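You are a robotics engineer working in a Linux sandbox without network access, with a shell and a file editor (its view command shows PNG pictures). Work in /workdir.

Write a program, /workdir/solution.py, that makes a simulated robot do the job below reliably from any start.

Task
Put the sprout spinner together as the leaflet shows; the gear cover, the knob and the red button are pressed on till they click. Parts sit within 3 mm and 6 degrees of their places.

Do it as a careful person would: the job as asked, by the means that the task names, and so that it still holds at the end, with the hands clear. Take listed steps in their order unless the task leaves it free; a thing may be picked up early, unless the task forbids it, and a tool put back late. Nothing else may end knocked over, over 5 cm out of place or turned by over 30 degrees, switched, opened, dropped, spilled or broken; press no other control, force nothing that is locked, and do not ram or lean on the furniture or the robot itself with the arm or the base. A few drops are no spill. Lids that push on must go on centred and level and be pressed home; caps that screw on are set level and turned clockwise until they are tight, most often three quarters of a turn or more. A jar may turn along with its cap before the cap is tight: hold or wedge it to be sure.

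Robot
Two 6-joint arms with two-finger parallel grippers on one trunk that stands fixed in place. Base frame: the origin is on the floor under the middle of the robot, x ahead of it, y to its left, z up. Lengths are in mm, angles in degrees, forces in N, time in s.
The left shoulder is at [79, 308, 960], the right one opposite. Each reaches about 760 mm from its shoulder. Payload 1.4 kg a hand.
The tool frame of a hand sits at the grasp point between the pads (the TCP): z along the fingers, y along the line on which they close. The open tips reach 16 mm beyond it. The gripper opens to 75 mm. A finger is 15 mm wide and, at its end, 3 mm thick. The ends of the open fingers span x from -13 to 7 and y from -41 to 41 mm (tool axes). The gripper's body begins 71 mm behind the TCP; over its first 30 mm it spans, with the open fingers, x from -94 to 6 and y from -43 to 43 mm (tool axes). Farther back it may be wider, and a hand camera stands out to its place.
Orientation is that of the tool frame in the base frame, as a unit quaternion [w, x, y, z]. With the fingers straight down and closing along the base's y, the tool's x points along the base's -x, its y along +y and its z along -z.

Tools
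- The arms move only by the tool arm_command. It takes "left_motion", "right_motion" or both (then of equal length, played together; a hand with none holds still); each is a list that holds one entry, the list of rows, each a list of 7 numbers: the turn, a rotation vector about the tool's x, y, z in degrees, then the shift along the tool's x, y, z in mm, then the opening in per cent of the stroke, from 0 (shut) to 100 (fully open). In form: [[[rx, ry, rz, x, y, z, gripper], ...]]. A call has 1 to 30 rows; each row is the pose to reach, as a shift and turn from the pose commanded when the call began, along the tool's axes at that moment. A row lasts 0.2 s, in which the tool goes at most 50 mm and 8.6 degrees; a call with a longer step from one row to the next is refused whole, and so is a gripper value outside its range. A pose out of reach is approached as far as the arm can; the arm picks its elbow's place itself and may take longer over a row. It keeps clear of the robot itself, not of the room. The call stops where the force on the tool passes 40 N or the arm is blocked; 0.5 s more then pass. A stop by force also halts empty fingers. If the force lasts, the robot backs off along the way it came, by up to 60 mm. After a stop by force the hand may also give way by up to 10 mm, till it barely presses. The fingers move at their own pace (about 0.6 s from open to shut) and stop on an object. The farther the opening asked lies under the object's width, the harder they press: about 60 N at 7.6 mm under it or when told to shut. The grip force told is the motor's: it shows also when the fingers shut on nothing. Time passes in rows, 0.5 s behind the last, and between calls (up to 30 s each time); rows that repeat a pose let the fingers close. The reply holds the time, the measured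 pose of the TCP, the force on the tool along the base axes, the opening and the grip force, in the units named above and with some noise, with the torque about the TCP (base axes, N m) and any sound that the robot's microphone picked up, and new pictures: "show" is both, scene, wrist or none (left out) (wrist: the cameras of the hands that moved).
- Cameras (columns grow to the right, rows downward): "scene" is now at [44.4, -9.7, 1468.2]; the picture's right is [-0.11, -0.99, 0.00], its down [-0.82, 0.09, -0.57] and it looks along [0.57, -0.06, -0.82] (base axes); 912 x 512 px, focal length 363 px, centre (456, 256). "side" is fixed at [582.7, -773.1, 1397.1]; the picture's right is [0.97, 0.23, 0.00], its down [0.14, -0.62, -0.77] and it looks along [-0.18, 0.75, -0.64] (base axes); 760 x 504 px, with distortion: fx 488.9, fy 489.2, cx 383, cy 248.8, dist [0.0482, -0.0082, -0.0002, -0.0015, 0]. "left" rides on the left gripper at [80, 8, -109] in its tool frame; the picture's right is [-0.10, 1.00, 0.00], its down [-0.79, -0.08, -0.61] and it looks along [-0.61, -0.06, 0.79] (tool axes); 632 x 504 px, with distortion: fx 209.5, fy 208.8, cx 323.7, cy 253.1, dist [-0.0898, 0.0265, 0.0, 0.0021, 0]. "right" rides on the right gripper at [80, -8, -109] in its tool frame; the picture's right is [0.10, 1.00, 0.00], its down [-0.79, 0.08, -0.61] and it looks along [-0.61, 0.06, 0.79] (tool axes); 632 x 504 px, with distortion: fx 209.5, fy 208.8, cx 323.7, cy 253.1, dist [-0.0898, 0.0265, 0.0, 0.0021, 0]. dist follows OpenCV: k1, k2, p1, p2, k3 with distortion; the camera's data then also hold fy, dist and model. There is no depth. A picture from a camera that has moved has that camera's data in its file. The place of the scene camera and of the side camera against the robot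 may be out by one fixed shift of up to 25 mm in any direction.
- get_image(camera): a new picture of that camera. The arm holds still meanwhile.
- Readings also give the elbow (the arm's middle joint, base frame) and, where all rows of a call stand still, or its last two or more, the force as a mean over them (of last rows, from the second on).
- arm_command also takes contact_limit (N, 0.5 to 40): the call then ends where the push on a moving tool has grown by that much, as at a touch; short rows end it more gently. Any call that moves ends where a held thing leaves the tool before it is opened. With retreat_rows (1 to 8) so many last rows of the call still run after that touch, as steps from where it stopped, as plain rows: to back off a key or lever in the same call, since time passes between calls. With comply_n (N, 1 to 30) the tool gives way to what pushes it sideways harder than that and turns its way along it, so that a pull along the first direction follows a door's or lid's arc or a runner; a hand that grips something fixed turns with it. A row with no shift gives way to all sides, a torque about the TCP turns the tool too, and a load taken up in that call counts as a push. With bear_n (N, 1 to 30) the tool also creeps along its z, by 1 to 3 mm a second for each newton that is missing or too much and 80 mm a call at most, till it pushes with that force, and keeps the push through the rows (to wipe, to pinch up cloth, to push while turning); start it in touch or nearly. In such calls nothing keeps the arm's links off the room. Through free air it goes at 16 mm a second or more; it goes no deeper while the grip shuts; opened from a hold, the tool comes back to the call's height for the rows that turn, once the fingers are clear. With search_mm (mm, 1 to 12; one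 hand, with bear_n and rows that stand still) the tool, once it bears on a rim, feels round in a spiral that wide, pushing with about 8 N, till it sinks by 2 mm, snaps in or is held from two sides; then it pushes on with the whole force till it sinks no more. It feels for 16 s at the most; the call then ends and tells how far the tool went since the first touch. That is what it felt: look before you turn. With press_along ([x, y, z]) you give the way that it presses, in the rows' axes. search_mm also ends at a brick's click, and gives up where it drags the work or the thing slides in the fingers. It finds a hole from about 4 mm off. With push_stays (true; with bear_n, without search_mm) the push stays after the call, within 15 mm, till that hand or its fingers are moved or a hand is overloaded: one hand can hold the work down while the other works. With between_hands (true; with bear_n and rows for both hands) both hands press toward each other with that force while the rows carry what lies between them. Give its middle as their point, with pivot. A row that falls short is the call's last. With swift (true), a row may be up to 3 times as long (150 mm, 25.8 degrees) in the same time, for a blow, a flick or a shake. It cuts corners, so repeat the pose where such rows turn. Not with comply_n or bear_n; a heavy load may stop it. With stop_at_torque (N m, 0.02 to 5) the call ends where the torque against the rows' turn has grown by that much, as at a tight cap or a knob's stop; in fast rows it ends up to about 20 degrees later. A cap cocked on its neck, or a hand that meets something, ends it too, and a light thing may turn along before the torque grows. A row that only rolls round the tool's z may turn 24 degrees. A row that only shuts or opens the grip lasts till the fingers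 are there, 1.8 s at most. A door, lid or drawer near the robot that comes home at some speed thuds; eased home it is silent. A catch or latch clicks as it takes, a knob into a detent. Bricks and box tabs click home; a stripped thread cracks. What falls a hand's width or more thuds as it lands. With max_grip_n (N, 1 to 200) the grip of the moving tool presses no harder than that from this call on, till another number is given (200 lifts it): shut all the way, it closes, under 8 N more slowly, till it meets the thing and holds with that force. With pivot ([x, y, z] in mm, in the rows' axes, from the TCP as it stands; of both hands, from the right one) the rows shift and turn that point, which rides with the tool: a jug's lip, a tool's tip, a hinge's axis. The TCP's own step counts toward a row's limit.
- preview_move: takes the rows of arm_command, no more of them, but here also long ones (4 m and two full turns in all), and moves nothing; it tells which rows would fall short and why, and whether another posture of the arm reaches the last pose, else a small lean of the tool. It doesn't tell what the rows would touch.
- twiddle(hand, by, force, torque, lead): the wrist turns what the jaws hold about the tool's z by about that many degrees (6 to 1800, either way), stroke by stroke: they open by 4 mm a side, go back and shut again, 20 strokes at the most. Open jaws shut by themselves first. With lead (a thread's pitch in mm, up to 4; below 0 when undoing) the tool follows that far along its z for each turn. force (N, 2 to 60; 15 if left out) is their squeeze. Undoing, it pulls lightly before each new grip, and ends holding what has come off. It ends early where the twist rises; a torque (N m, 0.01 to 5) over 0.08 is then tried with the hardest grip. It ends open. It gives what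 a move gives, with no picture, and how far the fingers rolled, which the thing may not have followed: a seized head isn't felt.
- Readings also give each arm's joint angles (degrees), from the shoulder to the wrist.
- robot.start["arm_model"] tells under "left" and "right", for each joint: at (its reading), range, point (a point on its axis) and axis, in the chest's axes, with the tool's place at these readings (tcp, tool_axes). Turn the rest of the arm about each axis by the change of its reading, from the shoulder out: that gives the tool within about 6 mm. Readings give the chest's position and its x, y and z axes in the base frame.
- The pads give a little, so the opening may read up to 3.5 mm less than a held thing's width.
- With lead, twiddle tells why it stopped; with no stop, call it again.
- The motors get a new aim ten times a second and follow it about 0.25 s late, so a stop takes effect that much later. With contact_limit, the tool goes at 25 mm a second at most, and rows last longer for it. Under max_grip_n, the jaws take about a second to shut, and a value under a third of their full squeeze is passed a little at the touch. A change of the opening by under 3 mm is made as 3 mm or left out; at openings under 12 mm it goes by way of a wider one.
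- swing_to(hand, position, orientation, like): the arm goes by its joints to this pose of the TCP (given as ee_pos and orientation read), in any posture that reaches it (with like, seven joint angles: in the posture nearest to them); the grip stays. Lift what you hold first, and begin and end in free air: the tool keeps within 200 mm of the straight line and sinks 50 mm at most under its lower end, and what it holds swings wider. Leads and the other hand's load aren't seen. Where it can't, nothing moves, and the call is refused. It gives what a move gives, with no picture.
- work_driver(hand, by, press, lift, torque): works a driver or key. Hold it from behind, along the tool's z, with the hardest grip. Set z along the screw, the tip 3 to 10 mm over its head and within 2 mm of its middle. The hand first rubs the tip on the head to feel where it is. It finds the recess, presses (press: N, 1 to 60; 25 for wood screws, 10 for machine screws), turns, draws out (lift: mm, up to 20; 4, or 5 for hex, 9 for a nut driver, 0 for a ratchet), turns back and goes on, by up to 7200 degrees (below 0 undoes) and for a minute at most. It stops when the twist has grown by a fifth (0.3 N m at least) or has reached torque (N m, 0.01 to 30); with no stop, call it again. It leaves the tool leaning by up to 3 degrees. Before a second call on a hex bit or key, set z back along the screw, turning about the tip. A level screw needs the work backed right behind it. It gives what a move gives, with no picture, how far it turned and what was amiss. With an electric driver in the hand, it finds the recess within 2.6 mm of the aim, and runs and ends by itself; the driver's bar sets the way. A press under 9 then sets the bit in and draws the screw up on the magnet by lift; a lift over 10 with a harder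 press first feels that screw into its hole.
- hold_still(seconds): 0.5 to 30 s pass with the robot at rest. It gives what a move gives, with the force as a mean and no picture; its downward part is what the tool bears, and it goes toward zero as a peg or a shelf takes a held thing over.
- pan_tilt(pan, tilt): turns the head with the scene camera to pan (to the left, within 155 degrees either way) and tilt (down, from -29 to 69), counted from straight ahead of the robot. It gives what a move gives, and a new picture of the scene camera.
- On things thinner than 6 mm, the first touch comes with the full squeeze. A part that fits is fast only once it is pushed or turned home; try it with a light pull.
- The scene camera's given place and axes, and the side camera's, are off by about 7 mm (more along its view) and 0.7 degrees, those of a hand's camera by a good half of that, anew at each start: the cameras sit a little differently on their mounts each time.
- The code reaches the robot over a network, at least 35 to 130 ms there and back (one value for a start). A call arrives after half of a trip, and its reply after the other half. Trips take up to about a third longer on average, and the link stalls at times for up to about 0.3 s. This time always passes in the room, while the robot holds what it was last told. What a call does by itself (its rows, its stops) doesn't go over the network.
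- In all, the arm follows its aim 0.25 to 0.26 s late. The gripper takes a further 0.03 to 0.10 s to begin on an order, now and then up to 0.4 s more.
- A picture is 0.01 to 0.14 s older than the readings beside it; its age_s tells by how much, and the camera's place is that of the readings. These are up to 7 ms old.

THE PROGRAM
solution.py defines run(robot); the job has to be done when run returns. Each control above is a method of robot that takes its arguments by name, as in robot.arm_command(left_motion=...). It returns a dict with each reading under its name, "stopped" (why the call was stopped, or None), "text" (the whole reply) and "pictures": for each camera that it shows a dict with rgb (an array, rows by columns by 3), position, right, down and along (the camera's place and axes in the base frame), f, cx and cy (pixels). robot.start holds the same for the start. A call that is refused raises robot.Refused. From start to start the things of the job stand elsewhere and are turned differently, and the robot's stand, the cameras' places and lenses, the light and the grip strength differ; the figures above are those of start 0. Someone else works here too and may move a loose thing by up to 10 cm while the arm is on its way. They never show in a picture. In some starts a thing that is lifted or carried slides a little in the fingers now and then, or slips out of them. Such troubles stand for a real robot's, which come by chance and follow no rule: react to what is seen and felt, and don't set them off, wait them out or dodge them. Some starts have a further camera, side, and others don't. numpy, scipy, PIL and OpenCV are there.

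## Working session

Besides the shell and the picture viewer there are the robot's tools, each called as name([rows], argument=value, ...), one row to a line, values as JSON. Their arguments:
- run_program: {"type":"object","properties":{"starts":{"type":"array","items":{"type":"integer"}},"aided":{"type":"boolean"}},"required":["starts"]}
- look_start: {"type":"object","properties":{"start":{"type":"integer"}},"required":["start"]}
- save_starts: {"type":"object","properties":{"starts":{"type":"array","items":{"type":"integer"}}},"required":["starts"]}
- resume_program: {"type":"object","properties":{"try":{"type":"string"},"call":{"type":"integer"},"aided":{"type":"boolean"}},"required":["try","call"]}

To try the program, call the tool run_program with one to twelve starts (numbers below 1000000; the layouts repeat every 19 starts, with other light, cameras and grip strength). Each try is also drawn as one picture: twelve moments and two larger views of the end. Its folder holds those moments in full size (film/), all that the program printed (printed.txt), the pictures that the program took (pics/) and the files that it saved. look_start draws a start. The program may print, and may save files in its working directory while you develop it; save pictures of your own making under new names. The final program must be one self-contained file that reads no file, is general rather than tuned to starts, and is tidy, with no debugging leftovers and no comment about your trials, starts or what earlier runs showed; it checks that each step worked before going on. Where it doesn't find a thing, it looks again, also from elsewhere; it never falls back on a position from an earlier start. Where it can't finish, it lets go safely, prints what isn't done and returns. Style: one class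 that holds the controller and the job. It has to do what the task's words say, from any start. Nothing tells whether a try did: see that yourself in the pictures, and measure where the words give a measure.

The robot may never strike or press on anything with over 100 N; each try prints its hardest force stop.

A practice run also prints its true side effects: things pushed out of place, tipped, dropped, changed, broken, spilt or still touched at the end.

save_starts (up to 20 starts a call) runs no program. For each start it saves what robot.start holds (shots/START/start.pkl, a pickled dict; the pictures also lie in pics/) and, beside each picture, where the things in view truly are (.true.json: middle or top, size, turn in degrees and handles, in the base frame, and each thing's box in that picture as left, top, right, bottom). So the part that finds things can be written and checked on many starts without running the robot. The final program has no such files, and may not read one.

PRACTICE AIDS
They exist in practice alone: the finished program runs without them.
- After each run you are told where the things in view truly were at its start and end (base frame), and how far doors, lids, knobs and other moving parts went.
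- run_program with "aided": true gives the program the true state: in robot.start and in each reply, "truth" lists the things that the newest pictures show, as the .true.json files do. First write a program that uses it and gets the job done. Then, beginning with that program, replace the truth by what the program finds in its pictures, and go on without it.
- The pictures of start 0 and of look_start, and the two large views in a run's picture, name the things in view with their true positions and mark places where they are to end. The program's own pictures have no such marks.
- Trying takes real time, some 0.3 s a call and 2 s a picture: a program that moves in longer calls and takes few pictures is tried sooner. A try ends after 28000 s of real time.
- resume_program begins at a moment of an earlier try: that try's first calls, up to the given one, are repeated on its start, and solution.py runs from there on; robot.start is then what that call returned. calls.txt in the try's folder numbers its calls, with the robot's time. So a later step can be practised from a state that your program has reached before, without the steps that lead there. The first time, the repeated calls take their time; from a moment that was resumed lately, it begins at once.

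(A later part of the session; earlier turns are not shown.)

```bash
cd /workdir && cat src/c_vision.py src/d_arm.py
```

```text
# ---------------------------------------------------------------- pictures

DARK = 25.0
COLOUR_METRIC = np.linalg.inv(0.3 ** 2 + 0.12 ** 2 * np.eye(3))
EDGE_NOISE = 0.7


def make_view(picture):
    axes = np.array([picture["right"], picture["down"], picture["along"]], float).T
    return Record(image=cv2.GaussianBlur(picture["rgb"].astype(np.float32), (0, 0), 0.6),
                  focal=np.array([picture["f"], picture.get("fy", picture["f"])]),
                  centre=np.array([picture["cx"], picture["cy"]]),
                  dist=np.array(picture.get("dist", np.zeros(5)), float),
                  told=pose(square_up(axes), picture["position"]))


def project(view, X):
    """Pixels of points in the camera's frame."""
    x, y = np.moveaxis(X[..., :2] / np.maximum(X[..., 2:], 1), -1, 0)
    k1, k2, p1, p2, k3 = view.dist
    r = np.minimum(x * x + y * y, 8)
    g = 1 + r * (k1 + r * (k2 + r * k3))
    bent = [x * g + 2 * p1 * x * y + p2 * (r + 2 * x * x), y * g + p1 * (r + 2 * y * y) + 2 * p2 * x * y]
    return np.stack(bent, -1) * view.focal + view.centre


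def rays(view, pixels):
    pixels = np.asarray(pixels, float)
    X = np.concatenate([(pixels - view.centre) / view.focal, np.ones(pixels.shape[:-1] + (1,))], -1)
    for _ in range(12):
        X[..., :2] += 0.8 * (pixels - project(view, X)) / view.focal
    return unit(X)


def sample(image, pixels):
    pixels = np.asarray(pixels, np.float32)
    return cv2.remap(image, pixels[..., 0], pixels[..., 1], cv2.INTER_LINEAR, borderMode=cv2.BORDER_REPLICATE)


def in_picture(view, X, margin=6):
    u, (rows, columns) = project(view, X), view.image.shape[:2]
    return (X[..., 2] > 15) & (u > margin).all(-1) & (u < (columns - margin, rows - margin)).all(-1)


def expected_edges(view, shape, T, others, up, limit=420):
    """The edges of a shape at T that the camera sees, and the step in colour that each should show.

    others holds (shape, pose) of what may stand before or behind it; all is in the camera's frame.
    """
    eye = inv(T)[:3, 3]
    P, tangent, N, bend = contours(shape, eye)
    chosen = np.nonzero(in_picture(view, apply(T, P)))[0]
    chosen = chosen[::1 + len(chosen) // (3 * limit)]
    start = P[chosen] + N[chosen] * 1.6 * shape.cell
    chosen = chosen[np.isinf(first_hit(shape, start, np.broadcast_to(eye, start.shape)))]
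    whole = len(chosen)
    for other, at in others:
        X = apply(inv(at) @ T, P[chosen] + N[chosen] * 0.4 + unit(eye - P[chosen]) * 3.0)
        chosen = chosen[np.isinf(first_hit(other, X, np.broadcast_to(inv(at)[:3, 3], X.shape)))]
    shown = len(chosen) / max(whole, 1)
    chosen = chosen[np.linspace(0, len(chosen) - 1, min(len(chosen), limit)).astype(int)]
    P, tangent, N, bend = P[chosen], tangent[chosen], N[chosen], bend[chosen, None]
    sight = unit(P - eye)
    right = np.cross(sight, tangent)
    clear = norm(right) > 0.35
    right = unit(right)
    across = np.cross(N, tangent)
    start = P + (N * 0.7 + right * np.sign((right * N).sum(1))[:, None]) * 1.6 * shape.cell
    depth, behind = np.full(len(P), 1.0), np.tile(TABLE, (len(P), 1)).astype(float)
    for other, at in [(shape, T), *others]:
        to = inv(at) @ T
        hit = first_hit(other, apply(to, start), apply(to, start + 300 * sight))
        behind[hit < depth] = other.colour * (0.75 if other is shape else 0.9)
        depth = np.minimum(depth, hit)
    colours = [behind.copy(), behind.copy()]
    for side in (-1, 1):
        normal = N * np.cos(bend) + side * across * np.sin(bend)
        spread = side * across * np.cos(bend) - N * np.sin(bend)
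        lit = shape.colour * (1 - shape.shading * np.minimum(1 - normal @ (T[:3, :3].T @ up), 1.3))[:, None]
        facing, on_right = (normal * sight).sum(1) < -0.03, (spread * right).sum(1) > 0
        colours[1][facing & on_right] = lit[facing & on_right]
        colours[0][facing & ~on_right] = lit[facing & ~on_right]
    step = np.log(colours[1] + DARK) - np.log(colours[0] + DARK)
    filters = step @ COLOUR_METRIC
    contrast = (filters * step).sum(1)
    good = clear & (contrast > 0.12)
    return Record(P=P[good], tangent=tangent[good], filters=(filters / (contrast[:, None] + 1e-9))[good],
                  trust=np.minimum(np.sqrt(contrast[good]) / 1.5, 1), shown=shown)


def edge_slopes(view, edges, T):
    """Pixels and normals of the edges, and how far a nudge of T moves each along its normal."""
    X = apply(T, edges.P)
    u = project(view, X)
    t = unit(project(view, X + 0.2 * edges.tangent @ T[:3, :3].T) - u)
    n = np.c_[-t[:, 1], t[:, 0]]
    G = np.stack([((project(view, X + 0.01 * e) - u) * n).sum(1) / 0.01 for e in np.eye(3)], 1)
    return u, n, np.c_[G, np.cross(X - T[:3, 3], G)]


def edge_response(view, edges, u, n, reach):
    """For each edge and each half pixel across it: the step found there, as a share of the expected one."""
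    offsets = np.arange(-reach - 1, reach + 1.01, 0.5)
    line = u[:, None] + offsets[:, None] * n[:, None]
    along = np.c_[n[:, 1], -n[:, 0]][:, None]
    colour = sum(sample(view.image, line + a * along) for a in (-0.7, 0.7)) / 2 + DARK
    if reach > 3:
        level = (np.log(colour) * edges.filters[:, None]).sum(2)
    else:
        level = (colour * (edges.filters / colour.mean(1))[:, None]).sum(2)
    return 1.6 * (level[:, 4:] - level[:, :-4])


def fit_edges(view, edges, T, prior, covariance, search=True):
    """The pose near the prior at which the edges lie on the picture's, with what the picture tells of it."""
    stiffness = np.linalg.inv(covariance)
    if search:
        spread, dice = np.linalg.cholesky(covariance), np.random.RandomState(0)
        for scale in (1.0, 0.55, 0.3, 0.15):
            u, n, J = edge_slopes(view, edges, T)
            pixels = scale * np.median(norm(J @ spread))
            if pixels < 0.45:
                break
            few, reach = slice(None, None, 1 + len(u) // 220), int(np.clip(3.5 * pixels, 4, 24))
            found = np.clip(edge_response(view, edges, u, n, reach)[few], 0, 0.7) * edges.trust[few, None]
            found = cv2.GaussianBlur(found.astype(np.float32), (0, 1), 0.3 + 0.5 * pixels)
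            tries = np.vstack([np.zeros(6), dice.randn(900, 6) @ spread.T * scale * 1.2])
            at = np.clip(np.rint((tries @ J[few].T + reach) * 2), 0, 4 * reach).astype(int)
            off = tries + gap(T, prior)
            score = found[np.arange(len(found)), at].mean(1) - 0.0015 * ((off @ stiffness) * off).sum(1)
            T = nudge(T, tries[score.argmax()])
    for width in (1.5, 1.0, 0.7, 0.7):
        u, n, J = edge_slopes(view, edges, T)
        found, offsets = edge_response(view, edges, u, n, 3), np.arange(-2.5, 2.6, 0.5)
        a, b, c = found[:, :-2], found[:, 1:-1], found[:, 2:]
        merit = np.where((b > a) & (b >= c) & (b > 0.08), np.minimum(b, 1) * np.exp(-(offsets / width) ** 2 / 4), 0)
        best = (np.arange(len(u)), merit.argmax(1))
        miss = (offsets + 0.25 * (a - c) / np.minimum(a - 2 * b + c, -1e-6))[best]
        strength = np.where(merit[best] > 0, np.clip(b[best] / 0.4 - 0.2, 0, 1), 0)
        step = np.zeros(6)
        for _ in range(3):
            left = miss - J @ step
            weight = edges.trust * strength / (1 + (left / (0.6 * width)) ** 2) ** 2
            told = J.T @ (J * weight[:, None]) / EDGE_NOISE ** 2
            pull = J.T @ (weight * miss) / EDGE_NOISE ** 2
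            step = np.linalg.solve(told + stiffness, pull - stiffness @ gap(T, prior))
        T = nudge(T, step)
    agree = edges.trust * strength * np.exp(-(miss - J @ step) ** 2 / 1.0)
    return Record(T=T, told=told, pull=pull - told @ step, quality=agree.sum() / edges.trust.sum())


def edge_support(view, edges, T, blur):
    """How much of the expected steps the picture shows within about blur pixels of the edges."""
    u, n, _ = edge_slopes(view, edges, T)
    found = np.clip(edge_response(view, edges, u, n, 4), 0, 0.7)
    near = np.exp(-0.5 * (np.arange(-4, 4.1, 0.5) / blur) ** 2)
    return (found @ near / near.sum() * edges.trust).sum(), edges.trust.sum()


def white_level(image):
    """The colour that walls and the table have in this camera."""
    pixels = image[::6, ::6].reshape(-1, 3) + 4
    bright, warm = pixels.mean(1), pixels[:, 0] / pixels[:, 2]
    chosen = (bright > np.percentile(bright, 55)) & (pixels.max(1) < 258)
    return np.median(pixels[chosen & (warm <= np.percentile(warm[chosen], 60))], 0)


def tint_masks(image, white):
    """The pixels of each colour. Grey plastic is bluer than a shadow, by a measure that the light on the wood gives."""
    level = np.log(image / white.astype(np.float32) + 0.06)
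    a, b, bright = level[..., 0] - level[..., 1], level[..., 1] - level[..., 2], (image / white).mean(2)
    wood, plain = (a > 0.09) & (b > a) & (b > 0.2) & (b < 0.62), (abs(a + 0.02) < 0.13) & (abs(b) < 0.18)
    lit = wood & (bright > 0.4)
    warmth = np.clip(np.median((a + b)[lit]), 0.47, 0.6) if lit.sum() > 2000 else 0.55
    dark = plain & (bright > 0.07) & (bright < 0.55)
    grey = dark & (cv2.dilate(tidy(dark & (a + b < 1.4 * warmth - 0.75), 2), np.ones((7, 7), np.uint8)) > 0)
    return {"green": (a < -0.04) & (b > 0.3), "yellow": (a > 0.05) & (a < 0.7) & (b > 0.62), "red": a > 0.8, "wood": wood,
            "grey": grey, "white": plain & ~grey & (bright > 0.42), "shade": plain & ~grey & (bright <= 0.42)}


def tidy(mask, size):
    """A mask without its specks."""
    return cv2.morphologyEx(mask.astype(np.uint8), cv2.MORPH_OPEN, np.ones((size, size), np.uint8))


def fit_board(view, T, covariance):
    """A rough pose of the board: all wood lies within its outline, and little of the white table."""
    _, labels, stats, _ = cv2.connectedComponentsWithStats(tidy(view.tints["wood"], 3))
    wood, spread = (labels > 0) & (stats[:, 4] > 0.3 * stats[1:, 4].max(initial=0))[labels], np.linalg.cholesky(covariance)
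    blurred = cv2.GaussianBlur(wood.astype(np.float32), (0, 0), 7)
    chance = (0.03 + 4 * blurred * (1 - blurred)).ravel().astype(float)
    row, column = np.divmod(np.random.RandomState(0).choice(wood.size, 2500, p=chance / chance.sum()), wood.shape[1])
    sights, worth = rays(view, np.c_[column, row]), (wood - 0.6 * view.tints["white"] - 0.2 * view.tints["shade"])[row, column]

    def misfit(x, blur):
        at, out = nudge(T, spread @ x), np.inf
        eye, ray = inv(at)[:3, 3], sights @ at[:3, :3]
        for level in (0, -BOARD[2]):
            far = (eye[2] - level) / np.maximum(-ray[:, 2:], 0.02)
            slope = np.hypot(1, ray[:, :2] / np.maximum(-ray[:, 2:], 0.02))
            out = np.minimum(out, ((abs(eye + far * ray)[:, :2] - BOARD[:2]) / (far * slope)).max(1) * view.focal[0])
        return x @ x - abs(worth) @ np.log(0.2 + expit(-np.sign(worth) * out / blur))

    x = np.zeros(6)
    for blur in (24, 12, 6, 3, 1.5):
        x = minimize(misfit, x, args=(blur,), options={"maxiter": 25, "eps": 1e-4}).x
    return nudge(T, spread @ x)


def patch_scores(view, mask, board, on_board, radius, height, length=0):
    """Places on the table, and how well a round or oblong patch of the mask shows at each."""
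    x, y = np.meshgrid(np.arange(-260.0, 300, 2), np.arange(-640.0, 640, 2))
    places = np.stack([x, y, 0 * x], -1)
    pixels = project(view, apply(board, places + height * UP))
    top, motley = (sample(m.astype(np.float32), pixels) for m in (mask, tidy(~np.any(list(view.tints.values()), 0), 2)))
    if on_board:
        top *= (abs(x) < BOARD[0] - 6) & (abs(y) < BOARD[1] - 6)
    u, v = 2 * np.mgrid[-50:51, -50:51]
    scores = []
    for t in np.arange(0, 180, 22.5 if length else 180) * DEG:
        r = np.hypot(np.maximum(abs(u * np.cos(t) + v * np.sin(t)) - length / 2, 0), v * np.cos(t) - u * np.sin(t))
        disc, around = r < radius, (r > radius + 7) & (r < radius + 22)
        scores.append(cv2.filter2D(top, -1, (disc / disc.sum() - 0.8 * around / around.sum()).astype(np.float32)))
    score = np.max(scores, 0) - cv2.GaussianBlur(motley, (0, 0), 10)
    return places, np.where((x > -BOARD[0] - 25) & (x < BOARD[0] + 20) & (abs(y) < 570), score, -1)


def outline_planes(view, mask, centre, radius):
    """Normals of planes through the camera that touch the patch of the mask nearest to centre, or None."""
    size = view.focal[0] * radius / norm(centre)
    joined = cv2.morphologyEx(mask.astype(np.uint8), cv2.MORPH_CLOSE, np.ones((3, 3), np.uint8))
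    _, labels, stats, middles = cv2.connectedComponentsWithStats(cv2.morphologyEx(joined, cv2.MORPH_OPEN, np.ones((2, 2), np.uint8)))
    off = norm(middles - project(view, centre)) / (size + 25)
    merit = np.where(off < 1.5, np.minimum(stats[:, 4] / size ** 2, 1) * np.exp(-off ** 2), 0)[1:]
    if not len(merit) or merit.max() < 0.08:
        return None
    corners = cv2.convexHull(np.argwhere(labels == 1 + merit.argmax())[:, ::-1].astype(np.float32))[:, 0]
    sights = rays(view, corners - 0.5 + 0.3 * unit(corners - corners.mean(0)))
    axis = unit(sights.mean(0))
    t = np.arange(24) * np.pi / 12
    out = np.c_[np.cos(t), np.sin(t), 0 * t] @ turn_onto(UP, axis).T
    return unit(out - np.outer(((sights / (sights @ axis)[:, None]) @ out.T).max(0), axis))


def fit_outlines(part, normals, offsets):
    """Poses at which the part touches these planes (normal . x = offset), each with its misfit in mm."""
    corners = part.hull[::1 + len(part.hull) // 160]

    def misfit(R):
        reach = offsets - np.concatenate([(normals @ some @ corners.T).max(2) for some in np.array_split(R, 1 + len(R) // 200)])
        weight = np.ones_like(reach)
        for _ in range(3):
            A = normals.T * weight[:, None]
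            p = np.linalg.solve(A @ normals + 1e-6 * np.eye(3), A @ reach[..., None])[..., 0]
            weight = 1 / (1 + (reach - p @ normals.T) ** 2)
        return -np.log(weight).mean(1), p

    n = np.arange(150)
    height, about = 1 - 2 * n / 149, n * 2.39996
    ups = np.c_[np.sqrt(1 - height ** 2) * np.cos(about), np.sqrt(1 - height ** 2) * np.sin(about), height]
    spins = range(0, 360, 15) if part.symmetry == 360 else [0]
    R = np.array([turn_onto(UP, up) for up in ups])[:, None] @ np.array([rz(spin) for spin in spins])
    R, dice, found = R.reshape(-1, 3, 3), np.random.RandomState(0), []
    cost = misfit(R)[0]
    for k in range(6):
        best = R[cost.argmin() if k else cost[:len(spins)].argmin()]
        like = (R * best).sum((1, 2)) > 2.5 if part.symmetry == 360 else R[:, :, 2] @ best[:, 2] > 0.75
        cost[like] = np.inf
        for scale in (7, 4, 2, 1):
            tries = Rotation.from_rotvec(np.vstack([np.zeros(3), dice.randn(40, 3)]) * scale * DEG).as_matrix() @ best
            value, p = misfit(tries)
            best, entry = tries[value.argmin()], (np.sqrt(value.min()), pose(tries[value.argmin()], p[value.argmin()]))
        found.append(entry)
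    return sorted(found, key=lambda entry: entry[0])


# ---------------------------------------------------------------- arms (joint angles in radians)

AXES = (2, 1, 1, 1, 0, 2)


def turns(axis, angles):
    """Poses turned about the x, y or z axis by each of the angles."""
    T = np.tile(np.eye(4), np.shape(angles) + (1, 1))
    i, j = (axis + 1) % 3, (axis + 2) % 3
    T[..., i, i] = T[..., j, j] = np.cos(angles)
    T[..., j, i], T[..., i, j] = np.sin(angles), -np.sin(angles)
    return T


def make_arm(model, chest):
    """Link lengths and joint limits, with the angles counted from the arm stretched upward."""
    at, limits, points, axes = (np.delete(np.array(model[k], float), 2, 0) for k in ("at", "range", "point", "axis"))
    points += chest
    tool = pose(square_up(np.array(model["tool_axes"]).T), np.add(model["tcp"], chest))
    wrist = points[4] + axes[4] * ((points[5] - points[4]) @ axes[4])
    lengths = norm(np.diff([*points[1:4], wrist], axis=0))
    links = [shift(*points[0, :2], points[1, 2]), shift(norm((points[1] - points[0])[:2])),
             *[shift(z=length) for length in lengths], np.eye(4), shift(*-apply(inv(tool), wrist))]
    arm = Record(links=links, lengths=lengths)
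    q = solve_arm(arm, tool)
    sense = np.sign((joint_axes(arm, q)[0] * axes).sum(1))
    arm.low, arm.high = np.sort(q[:, None] + sense[:, None] * (limits - at[:, None]) * DEG).T + [[3 * DEG], [-3 * DEG]]
    arm.low[2] = 27 * DEG
    return arm


def arm_frames(arm, q):
    frames = [np.eye(4)]
    for k, axis in enumerate(AXES):
        frames.append(frames[-1] @ arm.links[k] @ turns(axis, q[..., k]))
    return frames[1:] + [frames[-1] @ arm.links[6]]


def joint_axes(arm, q):
    """The joints' axes, and the nudge of the tool for a turn of each joint."""
    frames = arm_frames(arm, q)
    axes = np.array([T[:3, axis] for T, axis in zip(frames, AXES)])
    levers = frames[-1][:3, 3] - np.array(frames[:6])[:, :3, 3]
    return axes, np.c_[np.cross(axes, levers), axes].T


def solve_arm(arm, T):
    """Joint angles for tool poses; out of reach, the elbow comes out straight."""
    upper, fore, link = arm.lengths
    x, y, z = np.moveaxis((T @ inv(arm.links[6]))[..., :3, 3] - arm.links[0][:3, 3], -1, 0)
    swing = np.arctan2(y, x)
    R = turns(2, -swing) @ T
    pitch = np.arctan2(R[..., 0, 2], R[..., 2, 2]) % (2 * np.pi)
    out, up = np.hypot(x, y) - arm.links[1][0, 3] - link * np.sin(pitch), z - link * np.cos(pitch)
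    elbow = np.arccos(np.clip((out ** 2 + up ** 2 - upper ** 2 - fore ** 2) / (2 * upper * fore), -1, 1))
    shoulder = np.arctan2(out, up) - np.arctan2(fore * np.sin(elbow), upper + fore * np.cos(elbow))
    return np.stack([swing, shoulder, elbow, pitch - shoulder - elbow, -np.arcsin(np.clip(R[..., 1, 2], -1, 1)),
                     np.arctan2(R[..., 1, 0], R[..., 1, 1])], -1)


def slack(arm, q, roll=0):
    """Degrees left to the nearest joint limit, with some more kept for the last joint."""
    return (np.minimum(q - arm.low, arm.high - q) / DEG - (0, 0, 0, 0, 0, roll)).min(-1)


def tool_poses(arm, q):
    return arm_frames(arm, np.asarray(q))[-1]


def aimed(p, yaw, pitch, roll=0):
    """The tool at p with the fingers pitched from straight down toward the heading yaw."""
    return pose(rz(yaw) @ rot([0, (180 - pitch) * DEG, 0]) @ rot([roll * DEG, 0, 0]), p)


def raised(T, height):
    T = np.array(T)
    T[..., 2, 3] += height
    return T


def paced(arm, path, pace):
    """A path of joint angles in rows of at most pace mm, eased at both ends."""
    T = tool_poses(arm, path)
    turned = np.arccos(np.clip(((T[1:, :3, :3] * T[:-1, :3, :3]).sum((1, 2)) - 1) / 2, -1, 1)) / DEG
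    effort = np.r_[0, np.cumsum(np.maximum(norm(np.diff(T[:, :3, 3], axis=0)) / pace, turned / min(7, pace / 2)) + 1e-9)]
    rows = int(effort[-1]) + 3
    speed = np.minimum(np.minimum(np.arange(rows), np.arange(rows)[::-1]) / 3 + 1 / 3, 1)
    return np.stack([np.interp(np.cumsum(speed) / speed.sum() * effort[-1], effort, joint) for joint in np.transpose(path)], 1)
```

```bash
cd /workdir && cat src/e_belief.py src/f_motion.py
```

```text
# ---------------------------------------------------------------- the job

SIDES = {"left": 1, "right": -1}
STIFFNESS = np.array([80.0, 80, 80, 10, 10, 10]) * 1000
PLAY = np.array([0.15, 0.1, 0.1, 0.12, 0.12, 0.12]) * DEG
PLAY_SPAN = np.array([2.5, 15, 15, 15, 8, 8]) * DEG
VIEWS = ("last view", "older view", "oldest view")


def cheapest(plans):
    return min(filter(None, plans), key=lambda plan: plan.cost, default=None)


class Mishap(Exception):
    """A step did not work out; the job goes on with a fresh look."""


class Assembler:
    """Keeps track of arms, cameras and parts in one Kalman filter, and builds the spinner with it."""

    def __init__(self, robot):
        self.robot, self.reply, self.parts, self.clicked = robot, robot.start, make_parts(), False
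        self.board = make_shape([box(-BOARD[0], BOARD[0], -BOARD[1], BOARD[1], -BOARD[2], 0)], WOOD, 2.0)
        self.ring, self.ring_field = make_shape([RING], WOOD, 0.5), make_field([RING], 1.5)
        self.glass = make_shape([lathe([(0, 0), (64, 0), (75, 76), (0, 76)])], WHITE, 2.0)
        self.fingers = {sign: finger_shape(sign) for sign in (-1, 1)}
        self.palm = make_shape([box(-95, 10, -45, 45, -200, -60)], BLACK, 2.5)
        self.nodes, self.known, self.placed, self.white, self.views, self.arms = {}, set(), [], {}, [], {}
        self.P = np.zeros((6 * 23, 6 * 23))
        for side in SIDES:
            arm = self.arms[side] = make_arm(robot.start["arm_model"][side], robot.start["chest position"])
            arm.q = arm.aim = solve_arm(arm, self.told_pose(side))
            arm.lag, arm.held, arm.opening, arm.unsure = np.zeros(6), None, 75.0, False
            arm.width = robot.start[side + "_gripper_width"]
            self.add(side + " base", None, np.eye(4), np.zeros((6, 6)))
            lever = carry(-arm.links[0][:3, 3])
            self.loosen(side + " base", lever @ np.diag([9, 4, 3, 0.3 * DEG, 0.7 * DEG, 0.3 * DEG]) ** 2 @ lever.T)
            self.add(side + " offsets", None, np.zeros(6), np.diag([0.8, 0.8, 0.8, 3, 3, 3]) ** 2 * DEG ** 2)
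            self.add(side + " play", None, np.zeros(6), np.diag(PLAY ** 2))
            mount = inv(self.told_pose(side)) @ make_view(robot.start["pictures"][side]).told
            self.add(side + " camera", side, mount, twice(mount) @ doubt(2.5, 7, 0.45, 0.45) @ twice(mount).T)
        self.add("scene camera", None, make_view(robot.start["pictures"]["scene"]).told, doubt(16, 16, 0.8, 0.8))

    # ------------------------------------------------------------ the filter: a tree of frames with their errors

    def add(self, name, parent, value, covariance):
        """Starts a frame (or six joint angles) anew, with an error of its own."""
        slot = self.nodes[name].slot if name in self.nodes else slice(6 * len(self.nodes), 6 * len(self.nodes) + 6)
        self.nodes[name] = Record(slot=slot, parent=parent, value=value)
        self.P[slot] = self.P[:, slot] = 0
        self.P[slot, slot] = covariance

    def loosen(self, name, covariance):
        slot = self.nodes[name].slot
        self.P[slot, slot] += covariance

    def locate(self, name):
        """A frame's pose in the room, and how it depends on all errors."""
        if name is None:
            return np.eye(4), np.zeros((6, len(self.P)))
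        if name in self.arms:
            q = self.arms[name].q + self.joint_errors(name)
            parent, local, own = name + " base", tool_poses(self.arms[name], q), joint_axes(self.arms[name], q)[1]
            slots = [self.nodes[name + " offsets"].slot, self.nodes[name + " play"].slot]
        else:
            node = self.nodes[name]
            parent, local, own, slots = node.parent, node.value, np.eye(6), [node.slot]
        above, J = self.locate(parent)
        J = carry(above[:3, :3] @ local[:3, 3]) @ J
        for slot in slots:
            J[:, slot] += twice(above) @ own
        return above @ local, J

    def relative(self, name, frame):
        (A, Ja), (B, Jb) = self.locate(name), self.locate(frame)
        return inv(B) @ A, twice(B).T @ (Ja - carry(A[:3, 3] - B[:3, 3]) @ Jb)

    def at(self, name, frame=None):
        return self.relative(name, frame)[0]

    def attach(self, name, parent, like=None):
        """Makes a frame ride on another one from now on, where it (or the frame like) is."""
        T, J = self.relative(like or name, parent)
        if name not in self.nodes:
            self.add(name, parent, T, 0)
        change = np.eye(len(self.P))
        change[self.nodes[name].slot] = J
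        self.P = change @ self.P @ change.T
        self.nodes[name] = Record(slot=self.nodes[name].slot, parent=parent, value=T)

    def absorb(self, name, frame, T, told, pull=0.0):
        """Takes in that one frame lies at T in another, given the information matrix and what still pulls at T."""
        start, step = dict(self.nodes), np.zeros(len(self.P))
        for _ in range(3):
            now, J = self.relative(name, frame)
            gain = self.P @ J.T @ np.linalg.inv(np.eye(6) + told @ J @ self.P @ J.T)
            step = gain @ (told @ (gap(T, now) + J @ step) + pull)
            for key, node in start.items():
                value = node.value + step[node.slot] if node.value.ndim == 1 else nudge(node.value, step[node.slot])
                self.nodes[key] = Record(slot=node.slot, parent=node.parent, value=value)
        P = self.P - gain @ told @ J @ self.P
        self.P = (P + P.T) / 2

    def assume(self, name, frame, T, covariance):
        self.absorb(name, frame, T, np.linalg.inv(covariance))

    def forget(self, side, moved):
        """The farther the joints move, the less is known of how their play lies."""
        kept, play = np.exp(-moved / PLAY_SPAN), self.nodes[side + " play"]
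        self.P[play.slot] *= kept[:, None]
        self.P[:, play.slot] *= kept
        self.loosen(side + " play", np.diag((1 - kept ** 2) * PLAY ** 2))
        self.loosen(side + " offsets", np.diag(1 - np.exp(-moved / DEG / 10)) * (0.04 * DEG) ** 2)
        play.value = play.value * kept

    def joint_errors(self, side):
        return self.nodes[side + " offsets"].value + self.nodes[side + " play"].value

    def joints(self, side, T):
        """The readings at which the tool truly is at T."""
        return solve_arm(self.arms[side], inv(self.nodes[side + " base"].value) @ T) - self.joint_errors(side)

    def tools(self, side, q):
        return self.nodes[side + " base"].value @ tool_poses(self.arms[side], q + self.joint_errors(side))

    # ------------------------------------------------------------ moving

    def told_pose(self, side):
        w, x, y, z = self.reply[side + "_orientation"]
        return pose(Rotation.from_quat([x, y, z, w]).as_matrix(), self.reply[side + "_ee_pos"])

    def read(self, reply):
        self.reply = reply
        self.clicked |= any(sound in str(reply.get("heard")) for sound in ("snap", "click"))
        for side, arm in self.arms.items():
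            q = solve_arm(arm, self.told_pose(side))
            self.forget(side, np.maximum(abs(q - arm.q) - 0.08 * DEG, 0))
            arm.q, arm.width, arm.force = q, reply[side + "_gripper_width"], np.array(reply[side + "_wrist_force"])

    def play(self, side, aims, **options):
        """Sends rows of aims for the joints; a stop is a mishap."""
        arm = self.arms[side]
        for first in range(0, len(aims), 30):
            some = aims[first:first + 30]
            rows = [[*rotvec(T) / DEG, *T[:3, 3], arm.opening / 0.75]
                    for T in inv(tool_poses(arm, arm.aim)) @ tool_poses(arm, some)]
            last = options if first + 30 >= len(aims) else {}
            self.read(self.robot.arm_command(**{side + "_motion": [np.round(rows, 4).tolist()]}, **last))
            arm.aim = some[-1]
            if self.reply["stopped"] or "out of reach" in self.reply["text"]:
                arm.aim, arm.unsure = arm.q, True
                raise Mishap(f"the {side} arm was stopped: {self.reply['stopped'] or 'out of reach'}")

    def line(self, side, start, goal):
        """Joint readings along the straight way between two tool poses."""
        way = gap(goal, start)
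        return self.joints(side, np.array([nudge(start, way * share) for share in np.linspace(0, 1, 12)]))

    def within_limits(self, side, q):
        arm = self.arms[side]
        return np.clip(q, arm.low - 1.5 * DEG, arm.high + 1.5 * DEG)

    def glide(self, side, way, pace, **options):
        """Shifts the aim straight along a short way, so that joints that need not move stay as they are."""
        arm, start = self.arms[side], self.tools(side, self.arms[side].aim - self.arms[side].lag)
        path = self.within_limits(side, self.line(side, start, nudge(start, np.r_[way, 0, 0, 0])) + arm.lag)
        rows = paced(arm, path, pace)
        self.play(side, np.vstack([rows, rows[-1]]), **options)

    def grip(self, side, opening, **options):
        arm = self.arms[side]
        arm.opening = opening
        self.play(side, np.array([arm.aim] * 4), **options)

    def route(self, side, goal):
        """Legs of joint readings that lead up, over whatever stands in the way, and down to the goal."""
        arm, best = self.arms[side], None
        start = self.tools(side, arm.aim - arm.lag)
        for height in min(start[2, 3], goal[2, 3]) + np.arange(0, 300, 15):
            up, down = (self.within_limits(side, self.line(side, T, raised(T, max(height - T[2, 3], 0)))) for T in (start, goal))
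            over = np.linspace(up[-1], down[-1], 30)
            room = self.room(side, self.tools(side, over), max(arm.width, arm.opening)).min()
            if best is None or room > best[0] + 1:
                best = room, [leg for leg in (up, over, down[::-1]) if abs(leg[-1] - leg[0]).max() > 1e-4]
            if room > 13:
                break
        if best[0] < 3:
            raise Mishap(f"no free way for the {side} hand")
        return best[1]

    def travel(self, side, goal, **options):
        arm = self.arms[side]
        self.regain(side)
        rows = [arm.aim[None]]
        for leg in self.route(side, goal):
            upright = norm(np.diff(tool_poses(arm, leg[[0, -1]])[:, :2, 3], axis=0)) < 3
            rows.append(paced(arm, self.within_limits(side, leg + arm.lag), 15 if upright else 25 if arm.held else 35))
        self.play(side, np.vstack([*rows, rows[-1][-1], rows[-1][-1]]), **options)
        arm.unsure = abs(arm.aim - arm.q).max() > 3.5 * DEG
        self.regain(side)

    def park(self, side, **options):
        goal = aimed((400, 370 * SIDES[side], 1120), 10 * SIDES[side], 62)
        if options or norm(gap(goal, self.at(side))[:3]) > 40:
            self.travel(side, goal, **options)

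    def miss(self, side, goal, point):
        """How far a point that rides with the tool is beside its goal, with a share for the tool's turn."""
        now = self.at(side)
        return max(norm((apply(goal, point) - apply(now, point))[:2]), norm(gap(goal, now)[3:]) / DEG / 2.5)

    def settle(self, side, goal, point, tolerance):
        """Brings the tool exactly to the goal: the sticky joints always come from the same side, and their lag is learnt."""
        arm, target = self.arms[side], self.joints(side, goal)
        away = self.joints(side, raised(goal, 8)) - target
        away += np.array([0.6, 0, np.copysign(0.6, away[2]), 0, 1.0, 1.5]) * DEG
        shares = np.array([0.5, 1, 1, 0.7, 0.4, 0.2, 0.08, 0, 0])[:, None]
        for attempt in range(6):
            aim = target + arm.lag
            aims = aim + shares * away
            aims[0] = (arm.aim + aims[1]) / 2
            self.play(side, self.within_limits(side, aims))
            self.forget(side, abs(away))
            arm.lag = np.clip(arm.lag + (target - arm.q) * (0.6 if attempt else 0.9), -4 * DEG, 4 * DEG)
            if self.miss(side, goal, point) < tolerance * (1 + attempt / 5):
                break
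        arm.lag = arm.aim - arm.q

    def overdrive(self, side):
        """How far the aim lies below the tool, beyond its usual lag."""
        arm = self.arms[side]
        return self.at(side)[2, 3] - self.tools(side, arm.aim - arm.lag)[2, 3]

    def descend(self, side, depth, pace):
        """Goes straight down by depth, or till something holds the tool up; gives what is left of the way."""
        level = self.at(side)[2, 3] - depth
        for _ in range(6):
            self.glide(side, -(depth + 0.8) * UP, pace)
            depth, pace = self.at(side)[2, 3] - level, 1.5
            if depth < 0.3 or self.overdrive(side) > 7:
                break
        return depth

    def lift(self, side, height, pace, **options):
        """Eases off any push and goes straight up by about this height."""
        level = self.at(side)[2, 3] + height
        for _ in range(4):
            self.glide(side, max(level - self.at(side)[2, 3] + self.overdrive(side) + 3, 5) * UP, pace, **options)
            if self.at(side)[2, 3] > level - 4:
                break

    def sink(self, side):
        """Lowers the tool as long as it follows, and leaves it lightly pressed."""
        for _ in range(9):
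            if self.overdrive(side) > 7:
                break
            self.glide(side, -np.clip(9 - self.overdrive(side), 3, 5) * UP, 1.5)

    def swivel(self, side, axis, spins):
        """Turns the tool through these degrees about the upright through a point, as far as there is room."""
        arm = self.arms[side]
        turned = shift(*axis) @ turns(2, spins * DEG) @ shift(*-axis)
        q = self.joints(side, turned @ self.tools(side, arm.aim - arm.lag))
        room = self.room(side, turned @ self.at(side), arm.width, load=False)
        bad = spins[(slack(arm, q) < 0) | (room < min(room[0] - 0.5, 1))]
        q = q[(spins < bad[bad > 0].min(initial=99)) & (spins > bad[bad < 0].max(initial=-99))]
        self.play(side, np.vstack([q, q[-1]]) + arm.lag)

    def push(self, side, force):
        """Presses straight down on what the hand already touches, and eases off again."""
        arm = self.arms[side]
        extra = joint_axes(arm, arm.q)[1].T @ np.r_[-force * UP, 0, 0, 0] / STIFFNESS
        self.play(side, arm.aim + np.r_[np.linspace(0.1, 1, 10), 1, 1, 1, np.linspace(0.8, 0, 5), 0][:, None] * extra)

    def feel(self, side, width):
        """Lets the robot feel round for a hole under the held part, and eases off after it."""
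        arm, down = self.arms[side], -UP @ self.at(side)[:3, :3]
        rows = [[0, 0, 0, 0, 0, 0, arm.opening / 0.75]] * 5
        self.read(self.robot.arm_command(**{side + "_motion": [rows]}, bear_n=9, search_mm=width, press_along=down.tolist()))
        arm.aim, arm.unsure = self.joints(side, raised(self.at(side), -np.clip(arm.force[2], 8, 12))) + arm.lag, True

    def regain(self, side):
        """Gives the arm a known aim again where it has lost it, in free air."""
        arm, T = self.arms[side], self.told_pose(side)
        if arm.unsure:
            x, y, z, w = Rotation.from_matrix(T[:3, :3]).as_quat()
            aim = arm.q
            self.read(self.robot.swing_to(hand=side, position=T[:3, 3].tolist(), orientation=[w, x, y, z],
                                          like=self.reply[side + "_joint angles"]))
            arm.aim, arm.unsure, arm.lag = aim, False, np.zeros(6)
```

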